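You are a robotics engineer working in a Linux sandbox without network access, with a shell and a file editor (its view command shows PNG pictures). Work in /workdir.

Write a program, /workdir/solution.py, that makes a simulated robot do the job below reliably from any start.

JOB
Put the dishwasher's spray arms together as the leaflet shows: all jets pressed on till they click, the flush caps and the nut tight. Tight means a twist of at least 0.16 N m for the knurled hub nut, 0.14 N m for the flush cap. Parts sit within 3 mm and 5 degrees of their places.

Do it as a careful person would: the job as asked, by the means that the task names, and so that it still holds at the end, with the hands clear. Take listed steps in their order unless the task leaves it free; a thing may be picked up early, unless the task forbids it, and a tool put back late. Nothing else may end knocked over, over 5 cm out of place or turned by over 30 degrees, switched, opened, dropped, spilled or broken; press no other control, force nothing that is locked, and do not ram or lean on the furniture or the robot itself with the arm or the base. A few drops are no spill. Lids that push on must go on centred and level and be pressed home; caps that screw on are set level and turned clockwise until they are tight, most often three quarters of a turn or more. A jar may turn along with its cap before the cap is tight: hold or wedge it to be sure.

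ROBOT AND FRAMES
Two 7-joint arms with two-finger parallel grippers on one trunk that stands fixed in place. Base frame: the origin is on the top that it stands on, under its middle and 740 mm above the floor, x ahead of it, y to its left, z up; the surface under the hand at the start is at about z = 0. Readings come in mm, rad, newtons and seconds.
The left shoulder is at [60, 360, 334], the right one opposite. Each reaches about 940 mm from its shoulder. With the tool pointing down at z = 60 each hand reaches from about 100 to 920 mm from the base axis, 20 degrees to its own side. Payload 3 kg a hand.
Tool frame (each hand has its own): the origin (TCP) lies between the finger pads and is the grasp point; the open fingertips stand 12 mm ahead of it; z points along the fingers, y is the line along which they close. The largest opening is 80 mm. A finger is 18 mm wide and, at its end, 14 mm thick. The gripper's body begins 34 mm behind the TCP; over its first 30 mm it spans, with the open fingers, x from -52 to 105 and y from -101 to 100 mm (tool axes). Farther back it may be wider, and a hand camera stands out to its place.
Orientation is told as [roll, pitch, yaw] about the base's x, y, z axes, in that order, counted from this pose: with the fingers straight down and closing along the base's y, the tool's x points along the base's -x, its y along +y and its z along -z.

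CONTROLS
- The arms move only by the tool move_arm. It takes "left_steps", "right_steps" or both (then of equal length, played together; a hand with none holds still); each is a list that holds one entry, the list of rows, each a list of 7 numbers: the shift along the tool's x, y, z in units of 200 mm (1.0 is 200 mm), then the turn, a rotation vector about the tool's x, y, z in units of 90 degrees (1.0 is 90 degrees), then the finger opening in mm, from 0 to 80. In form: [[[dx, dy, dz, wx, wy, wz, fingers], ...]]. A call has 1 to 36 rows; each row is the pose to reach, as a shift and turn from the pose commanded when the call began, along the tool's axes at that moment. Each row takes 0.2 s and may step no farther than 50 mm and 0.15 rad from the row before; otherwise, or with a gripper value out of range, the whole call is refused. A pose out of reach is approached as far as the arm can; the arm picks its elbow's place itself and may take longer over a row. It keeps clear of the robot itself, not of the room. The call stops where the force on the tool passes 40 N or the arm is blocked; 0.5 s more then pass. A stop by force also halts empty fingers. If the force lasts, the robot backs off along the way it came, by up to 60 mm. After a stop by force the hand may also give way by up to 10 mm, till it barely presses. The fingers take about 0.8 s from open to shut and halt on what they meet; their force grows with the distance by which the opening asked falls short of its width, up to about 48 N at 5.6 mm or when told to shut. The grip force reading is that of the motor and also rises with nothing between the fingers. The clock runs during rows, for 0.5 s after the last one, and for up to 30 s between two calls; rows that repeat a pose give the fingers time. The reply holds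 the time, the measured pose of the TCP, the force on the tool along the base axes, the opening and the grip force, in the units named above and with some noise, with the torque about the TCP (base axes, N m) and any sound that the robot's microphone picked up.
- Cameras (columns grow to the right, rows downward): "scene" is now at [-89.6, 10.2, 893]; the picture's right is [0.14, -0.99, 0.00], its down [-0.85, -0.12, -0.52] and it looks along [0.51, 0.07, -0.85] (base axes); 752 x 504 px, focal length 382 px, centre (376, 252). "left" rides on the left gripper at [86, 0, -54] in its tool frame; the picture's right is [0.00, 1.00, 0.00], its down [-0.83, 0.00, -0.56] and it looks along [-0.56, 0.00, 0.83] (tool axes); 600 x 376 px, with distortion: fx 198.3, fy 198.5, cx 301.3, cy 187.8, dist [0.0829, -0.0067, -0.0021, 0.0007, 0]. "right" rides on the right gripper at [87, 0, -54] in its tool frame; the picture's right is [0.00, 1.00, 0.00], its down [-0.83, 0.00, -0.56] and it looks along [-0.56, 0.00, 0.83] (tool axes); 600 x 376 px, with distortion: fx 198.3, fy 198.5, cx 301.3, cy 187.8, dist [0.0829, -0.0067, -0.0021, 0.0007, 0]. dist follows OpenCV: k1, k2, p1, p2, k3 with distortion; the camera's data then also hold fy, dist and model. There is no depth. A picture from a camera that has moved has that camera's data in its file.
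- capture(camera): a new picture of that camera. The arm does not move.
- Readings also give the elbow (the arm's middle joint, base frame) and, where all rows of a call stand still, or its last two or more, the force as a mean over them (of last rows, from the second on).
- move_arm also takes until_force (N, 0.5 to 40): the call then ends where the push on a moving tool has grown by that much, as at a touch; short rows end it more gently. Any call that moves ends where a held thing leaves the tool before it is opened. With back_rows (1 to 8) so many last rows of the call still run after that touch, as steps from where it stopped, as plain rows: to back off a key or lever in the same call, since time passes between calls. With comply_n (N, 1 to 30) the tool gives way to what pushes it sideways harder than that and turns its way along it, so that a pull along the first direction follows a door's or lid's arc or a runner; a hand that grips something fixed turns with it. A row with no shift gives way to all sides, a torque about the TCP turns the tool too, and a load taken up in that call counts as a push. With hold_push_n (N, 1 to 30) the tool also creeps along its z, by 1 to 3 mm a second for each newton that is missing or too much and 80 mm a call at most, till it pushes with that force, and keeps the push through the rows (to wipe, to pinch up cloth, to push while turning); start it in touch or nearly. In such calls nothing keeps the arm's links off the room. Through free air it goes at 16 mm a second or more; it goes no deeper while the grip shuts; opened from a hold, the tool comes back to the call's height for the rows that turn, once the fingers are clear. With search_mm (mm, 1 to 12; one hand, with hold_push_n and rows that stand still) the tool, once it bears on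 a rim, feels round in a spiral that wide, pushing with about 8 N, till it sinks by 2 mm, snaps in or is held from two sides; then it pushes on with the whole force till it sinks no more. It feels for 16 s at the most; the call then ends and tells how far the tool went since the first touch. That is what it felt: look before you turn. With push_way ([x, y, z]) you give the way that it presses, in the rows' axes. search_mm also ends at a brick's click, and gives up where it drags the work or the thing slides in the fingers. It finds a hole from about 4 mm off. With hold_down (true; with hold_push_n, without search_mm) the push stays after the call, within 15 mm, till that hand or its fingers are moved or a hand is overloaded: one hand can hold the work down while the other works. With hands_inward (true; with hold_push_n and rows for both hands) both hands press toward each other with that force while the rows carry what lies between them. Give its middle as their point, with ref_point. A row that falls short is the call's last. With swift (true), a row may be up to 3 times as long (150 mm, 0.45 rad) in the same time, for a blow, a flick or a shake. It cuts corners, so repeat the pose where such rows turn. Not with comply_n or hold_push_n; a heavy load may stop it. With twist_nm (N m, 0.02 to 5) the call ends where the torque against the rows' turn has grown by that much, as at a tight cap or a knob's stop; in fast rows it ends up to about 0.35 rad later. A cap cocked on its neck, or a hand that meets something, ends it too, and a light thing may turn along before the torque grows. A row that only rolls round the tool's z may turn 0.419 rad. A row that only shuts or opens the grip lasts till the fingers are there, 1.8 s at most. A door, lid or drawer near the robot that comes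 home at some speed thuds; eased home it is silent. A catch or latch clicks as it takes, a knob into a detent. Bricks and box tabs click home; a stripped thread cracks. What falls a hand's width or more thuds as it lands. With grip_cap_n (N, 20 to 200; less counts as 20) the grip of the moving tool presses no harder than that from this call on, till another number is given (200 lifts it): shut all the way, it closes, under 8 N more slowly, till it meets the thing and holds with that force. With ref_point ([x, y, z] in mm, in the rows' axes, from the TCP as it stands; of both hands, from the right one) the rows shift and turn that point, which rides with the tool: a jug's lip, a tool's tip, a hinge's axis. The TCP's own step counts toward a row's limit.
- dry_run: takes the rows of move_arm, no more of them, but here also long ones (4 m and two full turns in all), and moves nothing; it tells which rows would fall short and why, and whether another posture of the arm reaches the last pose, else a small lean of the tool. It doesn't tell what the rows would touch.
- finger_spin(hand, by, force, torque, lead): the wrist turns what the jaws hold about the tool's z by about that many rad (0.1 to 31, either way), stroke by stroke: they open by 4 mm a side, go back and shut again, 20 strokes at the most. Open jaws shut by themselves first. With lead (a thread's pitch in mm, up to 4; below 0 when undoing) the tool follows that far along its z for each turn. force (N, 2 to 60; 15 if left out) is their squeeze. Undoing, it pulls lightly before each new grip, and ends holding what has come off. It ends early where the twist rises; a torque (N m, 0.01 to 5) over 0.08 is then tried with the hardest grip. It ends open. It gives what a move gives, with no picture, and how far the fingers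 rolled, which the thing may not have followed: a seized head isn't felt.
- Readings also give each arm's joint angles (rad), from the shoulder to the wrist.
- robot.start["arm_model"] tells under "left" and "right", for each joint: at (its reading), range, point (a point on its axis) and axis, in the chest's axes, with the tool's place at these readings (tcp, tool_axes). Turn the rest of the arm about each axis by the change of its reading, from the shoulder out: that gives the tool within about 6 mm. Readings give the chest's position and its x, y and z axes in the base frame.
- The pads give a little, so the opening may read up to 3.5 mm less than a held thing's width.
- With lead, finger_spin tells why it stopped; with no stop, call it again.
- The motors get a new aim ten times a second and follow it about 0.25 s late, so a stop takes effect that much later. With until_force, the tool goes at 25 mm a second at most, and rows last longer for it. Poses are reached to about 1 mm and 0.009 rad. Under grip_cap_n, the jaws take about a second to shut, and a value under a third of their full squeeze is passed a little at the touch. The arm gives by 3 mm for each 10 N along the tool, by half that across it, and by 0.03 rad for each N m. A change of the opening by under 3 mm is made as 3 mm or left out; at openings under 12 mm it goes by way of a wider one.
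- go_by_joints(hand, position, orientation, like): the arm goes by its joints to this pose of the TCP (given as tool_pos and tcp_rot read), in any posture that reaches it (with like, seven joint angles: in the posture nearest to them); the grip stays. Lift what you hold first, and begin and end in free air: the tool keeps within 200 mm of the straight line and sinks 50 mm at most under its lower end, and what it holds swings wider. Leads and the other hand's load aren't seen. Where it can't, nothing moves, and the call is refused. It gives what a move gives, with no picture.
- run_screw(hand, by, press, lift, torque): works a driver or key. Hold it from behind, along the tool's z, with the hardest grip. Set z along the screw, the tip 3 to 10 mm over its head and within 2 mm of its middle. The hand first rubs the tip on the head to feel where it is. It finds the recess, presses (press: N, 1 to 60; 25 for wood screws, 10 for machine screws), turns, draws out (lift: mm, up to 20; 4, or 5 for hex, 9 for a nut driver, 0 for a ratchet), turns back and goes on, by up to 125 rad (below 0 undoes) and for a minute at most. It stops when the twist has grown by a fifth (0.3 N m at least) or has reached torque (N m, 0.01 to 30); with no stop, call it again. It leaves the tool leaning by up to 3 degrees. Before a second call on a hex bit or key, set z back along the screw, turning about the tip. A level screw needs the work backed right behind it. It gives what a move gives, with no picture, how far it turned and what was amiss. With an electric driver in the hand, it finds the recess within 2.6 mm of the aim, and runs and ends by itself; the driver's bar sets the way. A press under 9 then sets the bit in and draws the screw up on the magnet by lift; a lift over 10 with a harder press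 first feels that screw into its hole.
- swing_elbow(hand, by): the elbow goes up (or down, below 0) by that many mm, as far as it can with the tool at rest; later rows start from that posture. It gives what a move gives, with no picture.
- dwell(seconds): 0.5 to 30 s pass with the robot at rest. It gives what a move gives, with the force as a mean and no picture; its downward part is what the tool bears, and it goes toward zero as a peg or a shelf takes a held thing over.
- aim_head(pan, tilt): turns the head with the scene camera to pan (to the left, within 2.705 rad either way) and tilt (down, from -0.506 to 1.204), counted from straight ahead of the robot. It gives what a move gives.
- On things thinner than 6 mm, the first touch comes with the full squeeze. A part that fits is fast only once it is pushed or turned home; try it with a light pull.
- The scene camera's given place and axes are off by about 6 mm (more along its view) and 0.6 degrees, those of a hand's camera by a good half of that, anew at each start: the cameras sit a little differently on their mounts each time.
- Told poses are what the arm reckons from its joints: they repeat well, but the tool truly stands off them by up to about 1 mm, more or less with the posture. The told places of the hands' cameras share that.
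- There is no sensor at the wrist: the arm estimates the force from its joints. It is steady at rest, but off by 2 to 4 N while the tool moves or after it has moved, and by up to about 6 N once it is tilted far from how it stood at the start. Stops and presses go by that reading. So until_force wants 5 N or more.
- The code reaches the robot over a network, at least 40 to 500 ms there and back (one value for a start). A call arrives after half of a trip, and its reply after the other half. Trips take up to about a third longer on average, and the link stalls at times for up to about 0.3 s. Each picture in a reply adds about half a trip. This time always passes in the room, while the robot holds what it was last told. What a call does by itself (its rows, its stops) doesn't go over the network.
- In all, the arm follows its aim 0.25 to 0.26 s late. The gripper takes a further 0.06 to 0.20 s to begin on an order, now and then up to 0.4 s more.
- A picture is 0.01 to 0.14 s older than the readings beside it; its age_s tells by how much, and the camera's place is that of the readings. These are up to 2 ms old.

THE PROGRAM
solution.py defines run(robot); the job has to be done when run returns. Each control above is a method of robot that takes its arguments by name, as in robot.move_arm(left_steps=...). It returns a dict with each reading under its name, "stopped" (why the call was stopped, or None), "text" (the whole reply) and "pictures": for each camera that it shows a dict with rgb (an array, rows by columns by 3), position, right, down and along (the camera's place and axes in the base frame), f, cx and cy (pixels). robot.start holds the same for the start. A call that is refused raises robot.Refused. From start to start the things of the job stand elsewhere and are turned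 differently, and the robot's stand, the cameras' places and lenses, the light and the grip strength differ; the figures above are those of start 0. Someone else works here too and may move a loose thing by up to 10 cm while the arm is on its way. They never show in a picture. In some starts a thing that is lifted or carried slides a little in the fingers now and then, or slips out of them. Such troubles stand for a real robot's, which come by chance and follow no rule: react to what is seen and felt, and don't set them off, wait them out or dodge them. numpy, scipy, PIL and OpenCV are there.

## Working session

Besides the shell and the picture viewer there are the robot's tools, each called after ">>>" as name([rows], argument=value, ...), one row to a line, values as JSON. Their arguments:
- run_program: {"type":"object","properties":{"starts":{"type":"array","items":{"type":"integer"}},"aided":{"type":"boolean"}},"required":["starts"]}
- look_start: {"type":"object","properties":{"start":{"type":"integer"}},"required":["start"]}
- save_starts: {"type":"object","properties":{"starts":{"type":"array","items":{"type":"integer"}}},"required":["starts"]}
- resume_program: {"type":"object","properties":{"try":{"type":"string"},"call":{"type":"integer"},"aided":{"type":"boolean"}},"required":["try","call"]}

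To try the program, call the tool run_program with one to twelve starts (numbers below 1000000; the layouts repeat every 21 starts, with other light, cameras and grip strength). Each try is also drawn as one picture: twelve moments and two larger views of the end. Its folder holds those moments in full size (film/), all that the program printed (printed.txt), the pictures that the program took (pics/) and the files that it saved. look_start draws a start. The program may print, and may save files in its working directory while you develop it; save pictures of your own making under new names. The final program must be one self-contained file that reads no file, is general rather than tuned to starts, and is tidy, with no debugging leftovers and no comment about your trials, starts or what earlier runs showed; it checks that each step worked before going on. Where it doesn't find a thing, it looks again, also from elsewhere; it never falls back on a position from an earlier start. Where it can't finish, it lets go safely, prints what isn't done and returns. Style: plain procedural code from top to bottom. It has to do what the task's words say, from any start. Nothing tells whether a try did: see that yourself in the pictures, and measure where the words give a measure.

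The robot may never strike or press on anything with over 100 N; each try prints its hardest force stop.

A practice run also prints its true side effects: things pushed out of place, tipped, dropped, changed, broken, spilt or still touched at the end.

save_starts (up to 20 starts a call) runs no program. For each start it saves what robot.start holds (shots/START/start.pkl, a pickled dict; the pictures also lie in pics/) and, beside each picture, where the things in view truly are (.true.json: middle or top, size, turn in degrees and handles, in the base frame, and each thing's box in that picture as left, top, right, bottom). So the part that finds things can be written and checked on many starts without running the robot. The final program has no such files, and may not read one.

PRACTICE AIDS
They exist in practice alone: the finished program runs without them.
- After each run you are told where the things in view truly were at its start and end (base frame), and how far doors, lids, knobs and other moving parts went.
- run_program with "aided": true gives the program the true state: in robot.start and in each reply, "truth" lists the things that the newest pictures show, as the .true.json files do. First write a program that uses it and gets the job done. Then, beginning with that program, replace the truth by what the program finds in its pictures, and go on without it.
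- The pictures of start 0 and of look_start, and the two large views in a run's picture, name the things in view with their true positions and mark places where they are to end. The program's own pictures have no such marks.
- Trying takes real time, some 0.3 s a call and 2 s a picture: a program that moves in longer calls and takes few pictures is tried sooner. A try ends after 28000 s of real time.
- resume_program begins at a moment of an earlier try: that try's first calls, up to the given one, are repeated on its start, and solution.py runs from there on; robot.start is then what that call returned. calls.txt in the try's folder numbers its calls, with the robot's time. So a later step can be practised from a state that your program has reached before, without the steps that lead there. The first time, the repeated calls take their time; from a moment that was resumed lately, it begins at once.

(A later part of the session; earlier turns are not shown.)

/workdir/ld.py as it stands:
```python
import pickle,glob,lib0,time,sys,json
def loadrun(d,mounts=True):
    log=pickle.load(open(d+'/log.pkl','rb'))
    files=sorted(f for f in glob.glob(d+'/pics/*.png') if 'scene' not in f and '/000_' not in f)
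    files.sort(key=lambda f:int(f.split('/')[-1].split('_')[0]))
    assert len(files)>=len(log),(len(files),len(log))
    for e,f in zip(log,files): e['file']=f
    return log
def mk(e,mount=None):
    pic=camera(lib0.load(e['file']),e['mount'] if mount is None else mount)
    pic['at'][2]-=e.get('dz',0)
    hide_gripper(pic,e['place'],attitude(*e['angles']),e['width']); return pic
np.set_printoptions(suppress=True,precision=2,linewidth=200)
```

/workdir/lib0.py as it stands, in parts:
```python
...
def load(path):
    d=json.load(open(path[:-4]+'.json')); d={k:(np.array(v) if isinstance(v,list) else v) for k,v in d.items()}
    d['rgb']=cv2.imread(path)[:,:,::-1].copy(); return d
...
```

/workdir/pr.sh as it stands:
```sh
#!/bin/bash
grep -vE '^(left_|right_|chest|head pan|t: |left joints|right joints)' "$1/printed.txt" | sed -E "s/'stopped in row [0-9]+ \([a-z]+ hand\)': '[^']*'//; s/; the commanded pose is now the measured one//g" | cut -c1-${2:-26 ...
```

```bash
cd /workdir; sed -n '/^def aim/,$p' runs/012_start3/solution.py; echo -------; sed -n '/^def dry/,$p' runs/011_start0/solution.py; cat lib0.py; cat mont.py
```

```text
def aim(target,angles,distance):
    return np.array(target,float)-attitude(*angles)@(np.array([86,0,-54.])+distance*np.array([-0.56,0,0.83]))
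def calibrate(robot,h,arm):
    target=along_arm(arm,110*SIDE[h],26); views=[]
    for ang,d in (((0,0,0),160),((-1.3,0,0),165),((0,0,-0.43),170),((0,0.52,0),170),((0,0,0.43),170),((1.3,0,0),165),((0,-0.35,0),180)):
        go(robot,h,aim(target,ang,d),ang); pic=look(robot,h); m=match_row(pic,MARKS,arm,30,0.08)
        print(h,ang,None if m is None else (m[0],len(m[1])),tool(h)[0]-aim(target,ang,d),state['reply']['stopped'])
        if m: views.append((pic,m[1]))
    c,a,dz,e=solve_mount(views,arm); print('MOUNT',h,c,a,np.degrees(a[2]),dz,e,state['reply']['t'])
    state[h]['mount']=c; return a
def run(robot):
    note(robot.start)
    for h in HANDS: state[h]={'width':32,'mount':np.zeros(6)}
    arm=spot_wash_arm(camera(robot.start['pictures']['scene'],np.zeros(6))); print(arm)
    T=robot.start['truth']
    state['tag']='cal'
    go(robot,'left',PARK['left'],A())
    go(robot,'right',at_height(arm,220)+[-50,-110,0],A())
    arm=calibrate(robot,'right',arm); h='right'
    state['tag']='sweep'
    for x,ys in ((390,(-230,-330,-430)),(540,(-430,-330,-230))):
        for y in ys: go(robot,h,[x,arm[1]+y,130],A()); look(robot,h)
    state[h]['width']=46
    for t in T:
        if t['name'] in ('flush cap','hub seal','bearing washer','knurled hub nut','rinse arm'):
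            state['tag']='close '+t['name']; c=np.array(t['centre'])
            go(robot,h,[c[0],c[1]+60,95],A()); look(robot,h); go(robot,h,[c[0],c[1],95],A()); look(robot,h)
    go(robot,h,PARK[h],A()); h='left'
    state['tag']='cal'
    arm=calibrate(robot,h,arm)
    state['tag']='sweep'
    for x,ys in ((540,(130,230,330,430)),(390,(430,330,230,130))):
        for y in ys: go(robot,h,[x,arm[1]+y,130],A()); look(robot,h)
    for t in T:
        if t['name'] in ('white rinse jet',):
            state['tag']='close '+t['name']; c=np.array(t['centre'])
            go(robot,h,[c[0],c[1]-60,95],A()); look(robot,h); go(robot,h,[c[0],c[1],95],A()); look(robot,h)
    print(state['reply']['t'])
-------
def dry(robot,h,place,angles):
    p,a=tool(h); ax=attitude(*a)
    row=[*(ax.T@(np.array(place)-p)/200).tolist(),*(Rotation.from_matrix(ax.T@attitude(*angles)).as_rotvec()/(np.pi/2)).tolist(),float(state[h]['width'])]
    r=robot.dry_run(**{h+'_steps':[[row]]}); print('DRY',h,np.round(place),r['text'][:600].replace('\n',' / ')); return 'every row' in r['text']
def rn(s,z): 
    arm=state['arm']; return at_height(arm,z)+s*unit(arm[2]-np.pi/2)
def both(robot,dl,dr):
    st={}
    for h,d in (('left',dl),('right',dr)):
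        ax=attitude(*tool(h)[1]); st[h+'_steps']=[[[*(ax.T@np.array([0,0,-d])/200).tolist(),0,0,0,float(state[h]['width'])]]]
    return note(robot.move_arm(**st))
def roll(robot,h,by,per=0.41,**kw):
    n=int(np.ceil(abs(by)/per)); return send(robot,h,[(np.zeros(3),[0,0,by*k/n]) for k in range(1,n+1)],**kw)
def xjet2(robot,h,foot,tip):
    state[h]['width']=32
    follow(robot,h,[(at_height(tool(h)[0],125),tool(h)[1]),(at_height(foot,110),A()),(at_height(foot,foot[2]+80),A())])
    pic=look(robot,h); b=find_bores(pic,foot,foot[2]+17,8,2.3); print('dot',b); f=b[0]-17*UP
    settle(robot,h,f+(tip+TIP)*UP,A()); off=tool(h)[0]-f
    fingers(robot,h,0); show('shut',h); look(robot,h)
    go(robot,h,at_height(f,110),A()); show('lifted',h); truth(robot,h,['rinse jet'])
    return off
def run(robot):
    init0(robot); R='right'; L='left'
    state['arm']=np.array([482.5,108,np.radians(92.3)])
    go(robot,R,[480,-100,150],A())
    xhold(robot,L,208); truth(robot,L,['wash arm'])
    arm=xarm(robot,R,0,z=110)
    state[R]['width']=44
    settle(robot,R,at_height(arm,53+3+12),A())
    roll(robot,R,-2.6); show('back',R); print(state['reply']['right_joint angles'])
    fingers(robot,R,0); show('shut',R)
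    roll(robot,R,2.6,twist_nm=0.4); show('stroke',R); truth(robot,R,['nut','wash arm'])
    for i in range(5):
        roll(robot,R,0.1,per=0.05); show('creep',R)
    truth(robot,R,['nut','wash arm'])
    fingers(robot,R,44); show('open',R)
    go(robot,R,at_height(tool(R)[0],120),tool(R)[1])
    go(robot,R,along_arm(arm,-208,120),A(90))
    settle(robot,R,along_arm(arm,-208,20+3+12),A(90)); show('at cap',R)
    fingers(robot,R,0); show('shut',R)
    roll(robot,R,1.2,twist_nm=0.4); show('stroke',R); truth(robot,R,['cap'])
    for i in range(5):
        roll(robot,R,0.1,per=0.05); show('creep',R)
    fingers(robot,R,44); show('open',R); truth(robot,R,['cap'])
    go(robot,R,at_height(tool(R)[0],130),tool(R)[1])
    fingers(robot,L,54); go(robot,L,at_height(tool(L)[0],125),tool(L)[1])
    state[R]['width']=0
    lean=np.array([0,0,0.45]); edge=np.array([0,-7.4,-16.9])
    go(robot,R,[480,-150,130],lean)
    for foot,s,name,tip in (([567.8,529.8,4],-72,'white',7.5),([584,314,0],72,'white',11.5),([510.2,527.7,4],124,'red',2.5),([346.7,455,4],-124,'red',5)):
        off=xjet2(robot,L,np.array(foot,float),tip)
        if opening(L)<8: continue
        xarm(robot,L,0,z=125)
        go(robot,L,rn(s,125),A())
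        b=find_bores(look(robot,L),rn(s,55.5),55.5,8,2.8); print('nipple',b,rn(s,55.5)); n=b[0]
        top=65 if s==-124 else 55.5
        st=rn(-np.sign(s)*126,top+0.3)-edge
        go(robot,R,st+[0,-250,40],lean)
        if not dry(robot,R,st+[0,0,20],lean): return
        follow(robot,R,[(st+[0,0,20],lean),(st+[0,0,3],lean)]); settle(robot,R,st,lean,within=0.8,tries=2); show('stop',R); print('err',tool(R)[0]-st, state['reply']['right_elbow'])
        tg=n+[off[0],0,off[2]+2]
        if not dry(robot,L,tg,A()): return
        settle(robot,L,tg,A()); show('over',L); print('err',tool(L)[0]-tg, state['reply']['left_elbow'])
        robot.capture(camera='scene'); truth(robot,R,['arm',name])
        send(robot,L,[([0,0,k],np.zeros(3)) for k in (3,6,8)],until_force=5); show('down',L); print('foot',tool(L)[0][2]-off[2])
        if s==72:
            fingers(robot,L,28); go(robot,L,at_height(tool(L)[0],66+TIP+4),A()); truth(robot,L,['arm',name]); fingers(robot,L,0); both(robot,3,0)
        for i in range(10):
            r=both(robot,1.3,1.3*abs(s)/126); print('  L',r['left_tool_pos'],r['left_wrist_force'],'R',r['right_tool_pos'],r['right_wrist_force'],r.get('heard'),r['stopped'])
            if r.get('heard') or r['stopped']: break
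        truth(robot,L,['arm',name])
        both(robot,-1.3*i,-1.3*i*abs(s)/126)
        if s!=72: fingers(robot,L,28)
        go(robot,L,at_height(tool(L)[0],125),A())
        follow(robot,R,[(st+[0,0,40],lean),(st+[0,-250,40],lean)]); truth(robot,L,['arm',name])
    go(robot,L,[400,400,200],A())
    go(robot,R,[400,-60,200],A()); robot.capture(camera='scene')
    go(robot,R,[400,-60,200],A(90)); robot.capture(camera='scene')
    go(robot,L,[400,250,200],A(90)); look(robot,L)
import numpy as np, cv2, json, pickle
def load(path):
    d=json.load(open(path[:-4]+'.json')); d={k:(np.array(v) if isinstance(v,list) else v) for k,v in d.items()}
    d['rgb']=cv2.imread(path)[:,:,::-1].copy(); return d
def K(p): return np.array([[p['f'],0,p['cx']],[0,p.get('fy',p['f']),p['cy']],[0,0,1.]])
def Rm(p): return np.array([p['right'],p['down'],p['along']],float)
def ray(p,uv):
    uv=np.array(uv,float).reshape(-1,1,2)
    n=cv2.undistortPoints(uv,K(p),np.array(p.get('dist',np.zeros(5)),float)).reshape(-1,2)
    d=np.c_[n,np.ones(len(n))]@Rm(p); return d/np.linalg.norm(d,axis=1)[:,None]
def onz(p,uv,z):
    d=ray(p,uv); return p['position']+d*((z-p['position'][2])/d[:,2])[:,None]
def proj(p,X):
    X=np.array(X,float); c=(X.reshape(-1,3)-p['position'])@Rm(p).T
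    x,y=c[:,0]/c[:,2],c[:,1]/c[:,2]; k1,k2,p1,p2,k3=p.get('dist',np.zeros(5))
    r2=x*x+y*y; g=1+k1*r2+k2*r2*r2+k3*r2**3
    u=x*g+2*p1*x*y+p2*(r2+2*x*x); v=y*g+p1*(r2+2*y*y)+2*p2*x*y
    return np.stack([p['f']*u+p['cx'],p.get('fy',p['f'])*v+p['cy']],-1).reshape(X.shape[:-1]+(2,))
def tri(obs):
    A=np.zeros((3,3)); b=np.zeros(3)
    for p,uv in obs:
        d=ray(p,uv)[0]; M=np.eye(3)-np.outer(d,d); A+=M; b+=M@p['position']
    return np.linalg.solve(A,b)
import sys,cv2,numpy as np
# mont.py out cols scale [crop x0,y0,x1,y1|-] files...
out,cols,sc,crop=sys.argv[1],int(sys.argv[2]),float(sys.argv[3]),sys.argv[4]
ims=[]
for f in sys.argv[5:]:
    im=cv2.imread(f)
    if crop!='-':
        x0,y0,x1,y1=map(int,crop.split(',')); im=im[y0:y1,x0:x1]
    im=cv2.resize(im,None,fx=sc,fy=sc,interpolation=cv2.INTER_CUBIC)
    im=(255*np.clip(im/max(60,np.percentile(im,99.5)),0,1)**0.75).astype('u1')
    cv2.putText(im,'/'.join(f.split('/')[-3::2]),(3,14),0,0.45,(0,255,255),1)
    ims.append(im)
h=max(i.shape[0] for i in ims); w=max(i.shape[1] for i in ims)
ims=[cv2.copyMakeBorder(i,0,h-i.shape[0],0,w-i.shape[1],0) for i in ims]
while len(ims)%cols: ims.append(ims[0]*0)
cv2.imwrite(out,np.vstack([np.hstack(ims[k:k+cols]) for k in range(0,len(ims),cols)]))
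```

```bash
cd /workdir; ./pr.sh runs/011_start0 220 | head -80; ls runs/011_start0; python3 -c "
import json
T=json.load(open('shots/0/pics/000_scene.true.json'))
for t in T['things']: print(t)
"
```

```text
arm [481.99 107.42   1.6 ] 91.84417179676782 4
hold       t=534.2 l p=[475.8, 315.3, 15.5] r=[0.002, 0.004, -1.538] F=[-0.9, -0.1, -0.5] T=[0.1, -0.34, -0.23] w=38.4 gf=48.2 {}
     wash arm [483.0, 108.0, 34.0] -88.0 tilt 0 [0.0, 68.0]
arm [482.37 108.1    1.6 ] 91.8804172043072 6
back       t=542.0 r p=[482.9, 108.8, 67.5] r=[0.0, 0.002, 2.604] F=[0.4, -0.5, 1.3] T=[0.01, 0.03, -0.13] w=43.8 gf=0.1 {}
[0.386, 0.707, 0.471, 1.868, -0.49, 0.684, -1.456]
shut       t=543.5 r p=[482.1, 108.7, 67.3] r=[0.002, 0.002, 2.602] F=[-1.8, 0.9, 1.0] T=[0.15, 0.06, -0.1] w=32.6 gf=48.1 {}
stroke     t=545.4 r p=[483.8, 108.2, 66.9] r=[0.0, -0.002, 0.695] F=[0.3, -0.3, 1.9] T=[-0.1, 0.02, -0.26] w=33.0 gf=48.0 {'stopped': 'stopped in row 7 (right hand): the torque grew by the amount asked'}
     wash arm [483.0, 108.0, 34.0] -88.0 tilt 0 [0.0, 68.0] | knurled hub nut [483.0, 108.0, 59.0] -74.0 tilt 0 [52.0, 66.0]
creep      t=546.4 r p=[483.6, 108.4, 66.9] r=[0.0, -0.002, 0.599] F=[-0.5, 0.1, 0.6] T=[-0.09, 0.22, -0.1] w=32.8 gf=47.6 {}
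creep      t=547.3 r p=[483.6, 108.4, 66.9] r=[0.0, -0.002, 0.504] F=[1.3, 0.4, 1.2] T=[-0.1, 0.23, -0.01] w=32.4 gf=48.0 {}
creep      t=548.3 r p=[483.5, 108.3, 66.9] r=[0.0, -0.002, 0.407] F=[0.7, 0.9, 0.3] T=[-0.03, 0.23, 0.22] w=32.2 gf=48.2 {}
creep      t=549.2 r p=[483.4, 108.3, 66.8] r=[0.0, -0.002, 0.305] F=[-1.1, -2.6, 2.0] T=[0.11, -0.07, 0.19] w=32.2 gf=48.2 {}
creep      t=550.2 r p=[482.8, 108.0, 67.0] r=[0.0, -0.002, 0.22] F=[-1.0, -0.4, 1.4] T=[0.12, -0.04, 0.51] w=32.4 gf=48.2 {}
     wash arm [482.0, 108.0, 34.0] -88.0 tilt 0 [0.0, 68.0] | knurled hub nut [482.0, 108.0, 59.0] -89.0 tilt 0 [52.0, 66.0]
open       t=551.2 r p=[482.8, 108.0, 67.0] r=[0.0, -0.002, 0.201] F=[0.6, -0.5, 2.2] T=[0.09, 0.13, -0.04] w=44.4 gf=0.1 {}
at cap     t=556.6 r p=[489.0, -99.7, 35.1] r=[-0.002, 0.0, 1.569] F=[1.0, 0.8, 0.2] T=[-0.09, 0.23, -0.04] w=44.4 gf=0.0 {}
shut       t=558.1 r p=[489.0, -99.7, 34.8] r=[-0.002, 0.0, 1.569] F=[-0.5, -0.6, 1.3] T=[0.12, 0.18, -0.02] w=30.8 gf=47.7 {}
stroke     t=559.4 r p=[489.3, -99.5, 35.0] r=[0.004, -0.004, 0.686] F=[0.4, 0.4, -0.2] T=[0.04, 0.07, -0.19] w=30.4 gf=47.8 {'stopped': 'stopped in row 3 (right hand): the torque grew by the amount asked'}
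     flush cap [489.0, -100.0, 27.0] -75.0 tilt 0 [20.0, 34.0]
creep      t=560.4 r p=[489.0, -99.5, 35.0] r=[0.003, -0.003, 0.594] F=[0.8, -1.4, 0.3] T=[-0.02, 0.16, 0.21] w=30.4 gf=48.2 {}
creep      t=561.4 r p=[488.9, -99.5, 35.0] r=[0.003, -0.005, 0.497] F=[-0.2, -0.7, 1.1] T=[-0.02, 0.24, 0.07] w=30.4 gf=47.8 {}
creep      t=562.3 r p=[488.8, -99.5, 34.9] r=[0.002, -0.007, 0.4] F=[1.1, -1.5, 0.9] T=[0.17, 0.23, 0.16] w=30.4 gf=48.2 {}
creep      t=563.3 r p=[488.7, -99.6, 34.9] r=[0.0, 0.0, 0.297] F=[2.0, -1.1, 0.3] T=[0.12, 0.3, 0.09] w=30.0 gf=48.2 {}
creep      t=564.2 r p=[488.4, -99.5, 34.8] r=[0.0, 0.0, 0.213] F=[0.3, -0.5, 2.8] T=[-0.06, 0.42, 0.45] w=30.0 gf=47.9 {}
open       t=565.6 r p=[488.5, -99.5, 34.7] r=[0.0, 0.002, 0.215] F=[1.7, 1.5, 0.3] T=[-0.03, 0.32, -0.14] w=44.0 gf=0.0 {}
     flush cap [487.0, -100.0, 27.0] -90.0 tilt 0 [20.0, 34.0] | flush cap [596.0, -268.0, 11.0] -89.0 tilt 0 [4.0, 18.0]
dot [array([566.81, 529.84,  21.  ])]
shut       t=578.6 l p=[566.5, 529.9, 23.5] r=[-0.002, -0.005, 0.0] F=[-0.2, -0.5, 0.8] T=[0.0, 0.07, -0.1] w=16.6 gf=47.8 {}
lifted     t=579.6 l p=[566.7, 529.9, 109.7] r=[-0.004, 0.0, -0.003] F=[-1.7, 0.4, -0.3] T=[-0.2, -0.19, -0.19] w=16.6 gf=48.0 {}
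     red rinse jet [510.0, 529.0, 13.0] -88.0 tilt 0 [4.0, 21.0] | white rinse jet [584.0, 314.0, 9.0] 49.0 tilt 0 [0.0, 17.0] | white rinse jet [568.0, 530.0, 98.0] -88.0 tilt 0 [90.0, 107.0] | red rinse jet [347.0, 456
arm [481.06 106.98   1.6 ] 91.44411572232602 7
nipple [array([409.07, 104.47,  55.5 ])] [409.08 105.17  55.5 ]
DRY right [607. 118.  93.] every row is in reach
stop       t=590.1 r p=[607.0, 118.0, 73.1] r=[0.454, -0.002, -0.002] F=[1.1, -1.8, 2.1] T=[0.02, 0.02, -0.04] w=0.0 gf=33.6 {}
err [-0.02  0.44  0.4 ] [341.0, -265.8, 472.1]
DRY left [409. 104.  77.] every row is in reach
over       t=591.8 l p=[408.8, 104.4, 76.8] r=[0.002, 0.002, 0.002] F=[-0.9, -0.9, 1.1] T=[0.12, -0.13, 0.07] w=16.6 gf=48.2 {}
err [ 0.14 -0.07 -0.1 ] [188.1, 283.0, 623.9]
     wash arm [482.0, 108.0, 34.0] -88.0 tilt 0 [0.0, 68.0] | rinse arm [482.0, 108.0, 43.0] -88.0 tilt 0 [32.0, 55.0] | white rinse jet [584.0, 314.0, 9.0] 49.0 tilt 0 [0.0, 17.0] | white rinse jet [410.0, 105.0, 66.0] 
down       t=593.6 l p=[408.6, 104.7, 71.7] r=[0.002, 0.002, 0.0] F=[-1.3, -0.8, 0.4] T=[0.05, -0.05, -0.03] w=16.6 gf=47.9 {'stopped': "stopped in row 3 (left hand): the force on the tool changed by as much as was asked
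foot 52.300000000000004
  L [408.6, 104.9, 70.5] [-0.7, -0.3, 0.2] R [606.9, 117.8, 72.0] [0.1, -1.5, 1.3] None None
  L [408.5, 104.8, 69.4] [-0.2, -0.8, -0.4] R [606.9, 117.9, 72.1] [0.0, -1.4, 1.4] None None
  L [408.8, 104.7, 68.7] [-0.4, -0.2, 2.8] R [607.0, 117.9, 71.7] [0.2, -1.4, 2.9] None None
  L [408.9, 104.7, 68.6] [-1.2, 0.4, 5.6] R [607.0, 117.9, 71.7] [-0.1, -1.0, 4.1] None None
  L [409.0, 104.7, 68.6] [-2.1, 1.0, 8.6] R [607.1, 117.9, 71.7] [-0.8, -1.5, 5.8] None None
  L [409.2, 104.7, 68.6] [-2.8, 1.7, 11.4] R [607.1, 117.9, 71.6] [-1.3, -1.9, 7.7] None None
  L [409.2, 104.7, 68.5] [-2.2, 3.6, 16.2] R [607.1, 117.9, 71.6] [-2.6, -2.6, 9.6] None None
  L [409.2, 104.6, 68.4] [-2.8, 4.1, 18.5] R [607.1, 118.0, 71.7] [-2.3, -2.6, 9.8] None None
  L [409.2, 104.6, 68.3] [-3.6, 4.6, 21.4] R [607.2, 118.0, 71.7] [-3.1, -3.1, 11.4] None None
  L [409.3, 104.6, 68.3] [-4.2, 5.3, 24.1] R [607.2, 118.0, 71.7] [-3.9, -3.6, 13.2] None None
     wash arm [482.0, 108.0, 34.0] -88.0 tilt 0 [0.0, 68.0] | rinse arm [482.0, 108.0, 43.0] -88.0 tilt 0 [32.0, 55.0] | white rinse jet [584.0, 314.0, 9.0] 49.0 tilt 0 [0.0, 17.0] | white rinse jet [411.0, 105.0, 57.0] 
     wash arm [482.0, 108.0, 34.0] -88.0 tilt 0 [0.0, 68.0] | rinse arm [482.0, 108.0, 43.0] -88.0 tilt 0 [32.0, 55.0] | white rinse jet [584.0, 314.0, 9.0] 49.0 tilt 0 [0.0, 17.0] | white rinse jet [410.0, 105.0, 58.0] 
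dot [array([582.96, 312.96,  17.  ])]
shut       t=613.0 l p=[583.7, 313.0, 23.7] r=[-0.002, 0.007, 0.0] F=[-1.1, 0.0, 0.4] T=[-0.16, -0.05, -0.04] w=16.8 gf=48.5 {}
lifted     t=614.0 l p=[582.6, 312.7, 109.0] r=[0.0, 0.002, 0.0] F=[-0.4, 0.3, -0.8] T=[-0.16, 0.07, -0.12] w=16.8 gf=48.0 {}
     red rinse jet [510.0, 529.0, 13.0] -88.0 tilt 0 [4.0, 21.0] | white rinse jet [583.0, 313.0, 94.0] 49.0 tilt 0 [86.0, 103.0] | red rinse jet [347.0, 456.0, 13.0] 53.0 tilt 0 [4.0, 21.0]
arm [480.76 106.85   1.6 ] 91.4233433949864 7
nipple [array([552.92, 109.82,  55.5 ])] [552.74 108.64  55.5 ]
DRY right [355. 111.  93.] every row is in reach
stop       t=625.5 r p=[354.6, 110.4, 72.6] r=[0.452, 0.0, -0.002] F=[1.2, -0.2, 0.7] T=[0.08, 0.18, 0.08] w=0.0 gf=33.5 {}
err [-0.2  -0.72 -0.1 ] [248.0, -232.1, 567.9]
DRY left [553. 110.  80.] every row is in reach
over       t=628.8 l p=[553.2, 110.4, 79.8] r=[0.0, 0.003, 0.0] F=[-2.1, 0.2, 0.7] T=[-0.07, -0.12, -0.07] w=16.8 gf=47.8 {}
err [-0.26  0.58  0.1 ] [251.9, 276.0, 584.9]
     wash arm [482.0, 108.0, 34.0] -88.0 tilt 0 [0.0, 68.0] | rinse arm [482.0, 108.0, 43.0] -88.0 tilt 0 [32.0, 55.0] | white rinse jet [554.0, 111.0, 65.0] 49.0 tilt 0 [56.0, 73.0] | white rinse jet [410.0, 105.0, 58.0
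down       t=630.1 l p=[553.3, 110.4, 72.4] r=[0.0, 0.003, 0.0] F=[-1.1, -0.5, 0.7] T=[-0.05, -0.08, 0.05] w=16.8 gf=47.6 {}
foot 50.2
     wash arm [482.0, 108.0, 34.0] -88.0 tilt 0 [0.0, 68.0] | rinse arm [482.0, 108.0, 43.0] -88.0 tilt 0 [32.0, 55.0] | white rinse jet [554.0, 111.0, 58.0] 49.0 tilt 0 [49.0, 66.0] | white rinse jet [410.0, 105.0, 58.0
  L [553.4, 110.6, 77.7] [-0.1, -0.1, 1.0] R [354.6, 110.4, 72.7] [0.8, -0.4, 0.8] None None
  L [553.7, 110.4, 77.7] [-0.7, 0.6, 4.8] R [354.6, 110.5, 72.4] [0.5, -0.2, 3.3] None None
  L [553.9, 110.2, 77.9] [-2.3, 0.8, 7.1] R [354.3, 111.3, 71.8] [0.2, -0.7, 4.6] None None
  L [553.8, 110.1, 77.9] [-1.1, 1.3, 8.8] R [354.3, 111.3, 71.7] [-0.5, -1.1, 5.1] None None
  L [554.3, 109.6, 77.7] [-3.8, 1.4, 12.7] R [354.9, 111.5, 72.4] [-0.5, -1.3, 5.7] None None
  L [554.2, 109.7, 78.0] [-3.7, 1.0, 15.6] R [354.8, 111.3, 71.8] [0.2, -1.5, 8.0] None None
  L [554.2, 109.6, 77.9] [-3.9, 1.0, 17.1] R [354.8, 111.5, 71.7] [-1.7, -1.9, 9.6] None None
  L [554.3, 109.6, 77.8] [-4.6, 1.5, 19.4] R [354.9, 111.3, 71.8] [0.2, -1.1, 11.3] None None
  L [553.9, 109.7, 76.7] [-7.2, 2.4, 22.5] R [354.9, 111.6, 71.7] [-0.8, -1.7, 14.0] snap None
     wash arm [482.0, 108.0, 34.0] -88.0 tilt 0 [0.0, 68.0] | rinse arm [482.0, 108.0, 43.0] -88.0 tilt 0 [32.0, 55.0] | white rinse jet [555.0, 110.0, 56.0] 49.0 tilt 1 [48.0, 65.0] | white rinse jet [411.0, 106.0, 58.0
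calls.txt
film
film.png
pics
printed.txt
solution.py
{'name': 'wash arm', 'centre': [482.0, 114.0, 34.0], 'size': [456.0, 84.0, 68.0], 'yaw': -88.0, 'tilt': 0, 'foot_top_z': [0.0, 68.0], 'box': [288, 223, 453, 255]}
{'name': 'hub seal', 'centre': [365.0, -265.0, 14.0], 'size': [35.0, 35.0, 4.0], 'yaw': -89.0, 'tilt': 0, 'foot_top_z': [12.0, 16.0], 'box': [503, 290, 517, 304]}
{'name': 'rinse arm', 'centre': [476.0, -186.0, 15.0], 'size': [40.0, 276.0, 23.0], 'yaw': -89.0, 'tilt': 0, 'foot_top_z': [4.0, 27.0], 'box': [471, 214, 487, 304]}
{'name': 'bearing washer', 'centre': [419.0, -264.0, 14.0], 'size': [30.0, 30.0, 4.0], 'yaw': -89.0, 'tilt': 0, 'foot_top_z': [12.0, 16.0], 'box': [503, 273, 515, 284]}
{'name': 'knurled hub nut', 'centre': [477.0, -263.0, 11.0], 'size': [34.0, 34.0, 14.0], 'yaw': -89.0, 'tilt': 0, 'foot_top_z': [4.0, 18.0], 'box': [502, 253, 515, 266]}
{'name': 'blue wash jet', 'centre': [338.0, 523.0, 13.0], 'size': [21.0, 21.0, 17.0], 'yaw': -88.0, 'tilt': 0, 'foot_top_z': [4.0, 21.0], 'box': [206, 262, 215, 271]}
{'name': 'blue wash jet', 'centre': [350.0, 369.0, 9.0], 'size': [21.0, 21.0, 17.0], 'yaw': 54.0, 'tilt': 0, 'foot_top_z': [0.0, 17.0], 'box': [263, 266, 272, 276]}
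{'name': 'blue wash jet', 'centre': [396.0, 525.0, 13.0], 'size': [21.0, 21.0, 17.0], 'yaw': -88.0, 'tilt': 0, 'foot_top_z': [4.0, 21.0], 'box': [213, 244, 222, 253]}
{'name': 'blue wash jet', 'centre': [502.0, 450.0, 13.0], 'size': [21.0, 21.0, 17.0], 'yaw': 107.0, 'tilt': 0, 'foot_top_z': [4.0, 21.0], 'box': [252, 217, 260, 225]}
{'name': 'blue wash jet', 'centre': [453.0, 527.0, 13.0], 'size': [21.0, 21.0, 17.0], 'yaw': -88.0, 'tilt': 0, 'foot_top_z': [4.0, 21.0], 'box': [220, 227, 229, 236]}
{'name': 'blue wash jet', 'centre': [519.0, 371.0, 9.0], 'size': [21.0, 21.0, 17.0], 'yaw': -4.0, 'tilt': 0, 'foot_top_z': [0.0, 17.0], 'box': [280, 216, 288, 224]}
{'name': 'flush cap', 'centre': [537.0, -263.0, 11.0], 'size': [32.0, 32.0, 14.0], 'yaw': -89.0, 'tilt': 0, 'foot_top_z': [4.0, 18.0], 'box': [501, 235, 513, 247]}
{'name': 'flush cap', 'centre': [595.0, -262.0, 11.0], 'size': [32.0, 32.0, 14.0], 'yaw': -89.0, 'tilt': 0, 'foot_top_z': [4.0, 18.0], 'box': [500, 219, 512, 230]}
{'name': 'red rinse jet', 'centre': [510.0, 529.0, 13.0], 'size': [18.0, 18.0, 17.0], 'yaw': -88.0, 'tilt': 0, 'foot_top_z': [4.0, 21.0], 'box': [226, 211, 234, 219]}
{'name': 'white rinse jet', 'centre': [584.0, 314.0, 9.0], 'size': [18.0, 18.0, 17.0], 'yaw': 49.0, 'tilt': 0, 'foot_top_z': [0.0, 17.0], 'box': [305, 201, 312, 208]}
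{'name': 'white rinse jet', 'centre': [568.0, 531.0, 13.0], 'size': [18.0, 18.0, 17.0], 'yaw': -88.0, 'tilt': 0, 'foot_top_z': [4.0, 21.0], 'box': [233, 196, 240, 203]}
```

View /workdir/start0/pics/000_scene.png

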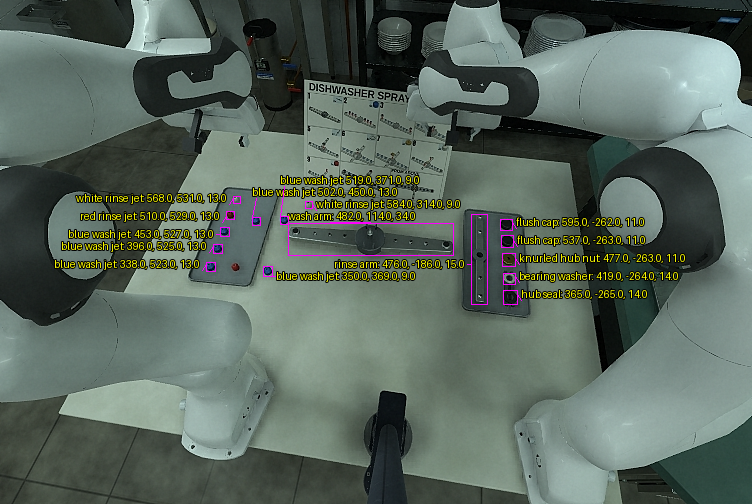

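```bash
cd /workdir; python3 - <<'E'
exec(open('src/10_base.py').read()); exec(open('ld.py').read())
for s in (3,):
    log=loadrun(f'runs/012_start{s}')
    for e in log: print(e['file'][-16:],e['tag'],e['place'],e['angles'],e['width'])
E
for s in 3 8 12 15 16 19; do grep MOUNT runs/012_start$s/printed.txt; done
```

```text
cs/004_right.png cal [472.8  13.7 105. ] [-0.  0. -0.] 31.5
cs/007_right.png cal [474.9  20.5 108.3] [-1.3  0.  -0. ] 31.5
cs/009_right.png cal [467.1  50.1 105.6] [ 0.   -0.   -0.43] 31.5
cs/012_right.png cal [510.6  14.6 105.7] [0.01 0.52 0.01] 31.5
cs/014_right.png cal [467.1 -22.5 105.8] [-0.   -0.01  0.42] 31.5
cs/017_right.png cal [474.9   8.7 108.8] [ 1.31 -0.    0.01] 31.5
cs/019_right.png cal [429.7  13.6 110.2] [-0.   -0.36 -0.  ] 31.5
cs/022_right.png sweep [389.7 -95.6 130. ] [0. 0. 0.] 31.5
cs/024_right.png sweep [ 389.6 -197.7  130.6] [-0.  0.  0.] 31.5
cs/026_right.png sweep [ 389.6 -295.6  130.5] [-0.  0.  0.] 31.5
cs/028_right.png sweep [ 540.6 -295.6  128.9] [-0.    0.01 -0.  ] 31.5
cs/031_right.png sweep [ 539.8 -196.5  129.9] [ 0.    0.   -0.01] 31.5
cs/033_right.png sweep [539.7 -96.5 131.2] [ 0. -0.  0.] 31.5
cs/035_right.png close hub seal [ 351.6 -197.7   94.4] [ 0.   -0.    0.01] 45.5
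cs/037_right.png close hub seal [ 351.8 -257.    95.4] [ 0. -0.  0.] 45.5
cs/040_right.png close rinse arm [ 469.2 -127.7   93.3] [-0.  0. -0.] 45.5
cs/042_right.png close rinse arm [ 468.4 -185.7   95.6] [ 0.  0. -0.] 45.5
cs/044_right.png close bearing washer [ 404.7 -199.7   94.2] [-0.   -0.01 -0.  ] 45.5
cs/046_right.png close bearing washer [ 406.3 -260.1   94.8] [ 0.   -0.    0.01] 45.5
cs/049_right.png close knurled hub nut [ 464.9 -203.8   95.1] [-0.  0. -0.] 45.5
cs/051_right.png close knurled hub nut [ 463.5 -263.6   94.5] [ 0.01  0.   -0.  ] 45.5
cs/053_right.png close flush cap [ 524.7 -206.3   95.3] [-0.  0. -0.] 45.5
cs/055_right.png close flush cap [ 523.3 -267.2   94.8] [-0.   -0.01  0.01] 45.5
cs/058_right.png close flush cap [ 582.2 -209.8   94.4] [-0.    0.01 -0.01] 45.5
cs/060_right.png close flush cap [ 581.7 -270.5   95.2] [0.01 0.   0.  ] 45.5
ics/064_left.png cal [485.1 243.2 104.1] [0. 0. 0.] 32.0
ics/066_left.png cal [488.3 250.2 109.6] [-1.3 -0.   0. ] 32.0
ics/069_left.png cal [480.2 280.4 105.5] [ 0.    0.   -0.43] 32.0
ics/071_left.png cal [524.9 243.6 105.8] [0.   0.51 0.01] 32.0
ics/073_left.png cal [480.7 207.  105.4] [0.   0.   0.43] 32.0
ics/076_left.png cal [487.8 236.9 108.8] [ 1.3   0.   -0.01] 32.0
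ics/078_left.png cal [442.4 244.3 111. ] [ 0.   -0.35  0.01] 32.0
ics/081_left.png sweep [540.4 263.5 129.5] [-0.    0.   -0.01] 32.0
ics/083_left.png sweep [540.1 364.2 130.1] [ 0.01 -0.01  0.01] 32.0
ics/085_left.png sweep [540.5 464.1 130.5] [-0.    0.01  0.  ] 32.0
ics/087_left.png sweep [539.6 564.2 130.6] [-0. -0.  0.] 32.0
ics/090_left.png sweep [389.8 562.4 129.6] [ 0.01 -0.    0.  ] 32.0
ics/092_left.png sweep [389.9 463.8 130.5] [-0.  0.  0.] 32.0
ics/094_left.png sweep [389.1 363.6 130.9] [-0.  0.  0.] 32.0
ics/096_left.png sweep [391.1 264.7 130.7] [ 0.    0.   -0.01] 32.0
ics/099_left.png close white rinse jet [581.4 277.6  94.3] [ 0.    0.01 -0.  ] 32.0
ics/101_left.png close white rinse jet [580.6 338.9  95.8] [ 0.   -0.01  0.  ] 32.0
ics/103_left.png close white rinse jet [563.3 454.6  94.4] [-0.  0. -0.] 32.0
ics/105_left.png close white rinse jet [563.2 515.5  96. ] [-0.  0. -0.] 32.0
MOUNT right [ 1.22 -4.42 -1.29 -1.72 -1.65 -4.23] [485.14 133.66   1.53] 87.67835084455679 0.643280718439837 0.25281771916502577 22.7
MOUNT left [ 2.51  0.42 -0.36 -4.84 -3.61  0.46] [484.38 133.89   1.54] 87.97010730975177 -0.38752530326560053 0.2160741950738199 70.8
MOUNT right [ 1.83  2.17  6.24  0.46 -5.47  1.15] [441.94 -39.51   1.52] 87.01216284655276 0.6887972826380319 0.23610260677132117 26.3
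MOUNT left [  2.65   1.55 -13.78   3.15   1.84  -3.99] [442.11 -38.23   1.52] 86.81544706238864 -1.3893451719013519 0.3266107113400736 83.7
MOUNT right [ 1.93  1.89  5.13  6.87 -6.57  3.41] [492.94 120.79   1.55] 88.84693092806165 0.6024714088737034 0.33052618395927025 22.8
MOUNT left [ 0.74  1.55  3.44  3.71 -7.19 -0.  ] [491.63 120.9    1.55] 88.96966269577189 -1.1717015916457725 0.23661035379220294 67.6
MOUNT right [ 2.09 -2.56 -4.47 -8.57  6.86  2.01] [446.34  18.68   1.48] 84.57957755244104 -0.04592837507164519 0.2674628168140842 28.0
MOUNT left [ 0.81 -3.13 -3.33  3.34  0.84  1.38] [446.92  17.65   1.48] 84.78842430951644 -1.184659208608408 0.19165888833424277 88.8
MOUNT right [ 0.04 -3.13  0.2   6.66  1.65  1.14] [457.42  15.83   1.58] 90.51713971515218 0.40057088101207644 0.1812283146026303 25.4
MOUNT left [-0.16 -1.34 -1.72  1.62  2.06 -0.94] [457.98  16.55   1.58] 90.6271539527231 -0.07201112117606814 0.35748143863715853 83.1
MOUNT right [-2.1  -1.94  0.23  1.26 10.5  -4.89] [426.64 -74.54   1.48] 84.67207780108139 0.35475905802919444 0.19541645339437252 29.3
MOUNT left [-0.55  1.57  1.04 -1.47  1.52 -2.29] [424.74 -74.11   1.48] 84.8326319712234 -1.0591630277638036 0.23421789574216795 94.3
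```

```bash
cd /workdir; d=runs/012_start3/pics; python3 mont.py v/a.png 3 1 - $d/022* $d/024* $d/026* $d/028* $d/031* $d/049* $d/081* $d/083* $d/085*.png $d/087*.png $d/090*.png $d/092*.png 2>&1 | tail -1; python3 mont.py v/a.png 3 1 - $(for n in 022 024 026 028 031 049 081 083 085 087 090 092; do ls $d/${n}_*.png; done)
```

```text
(no output)
```

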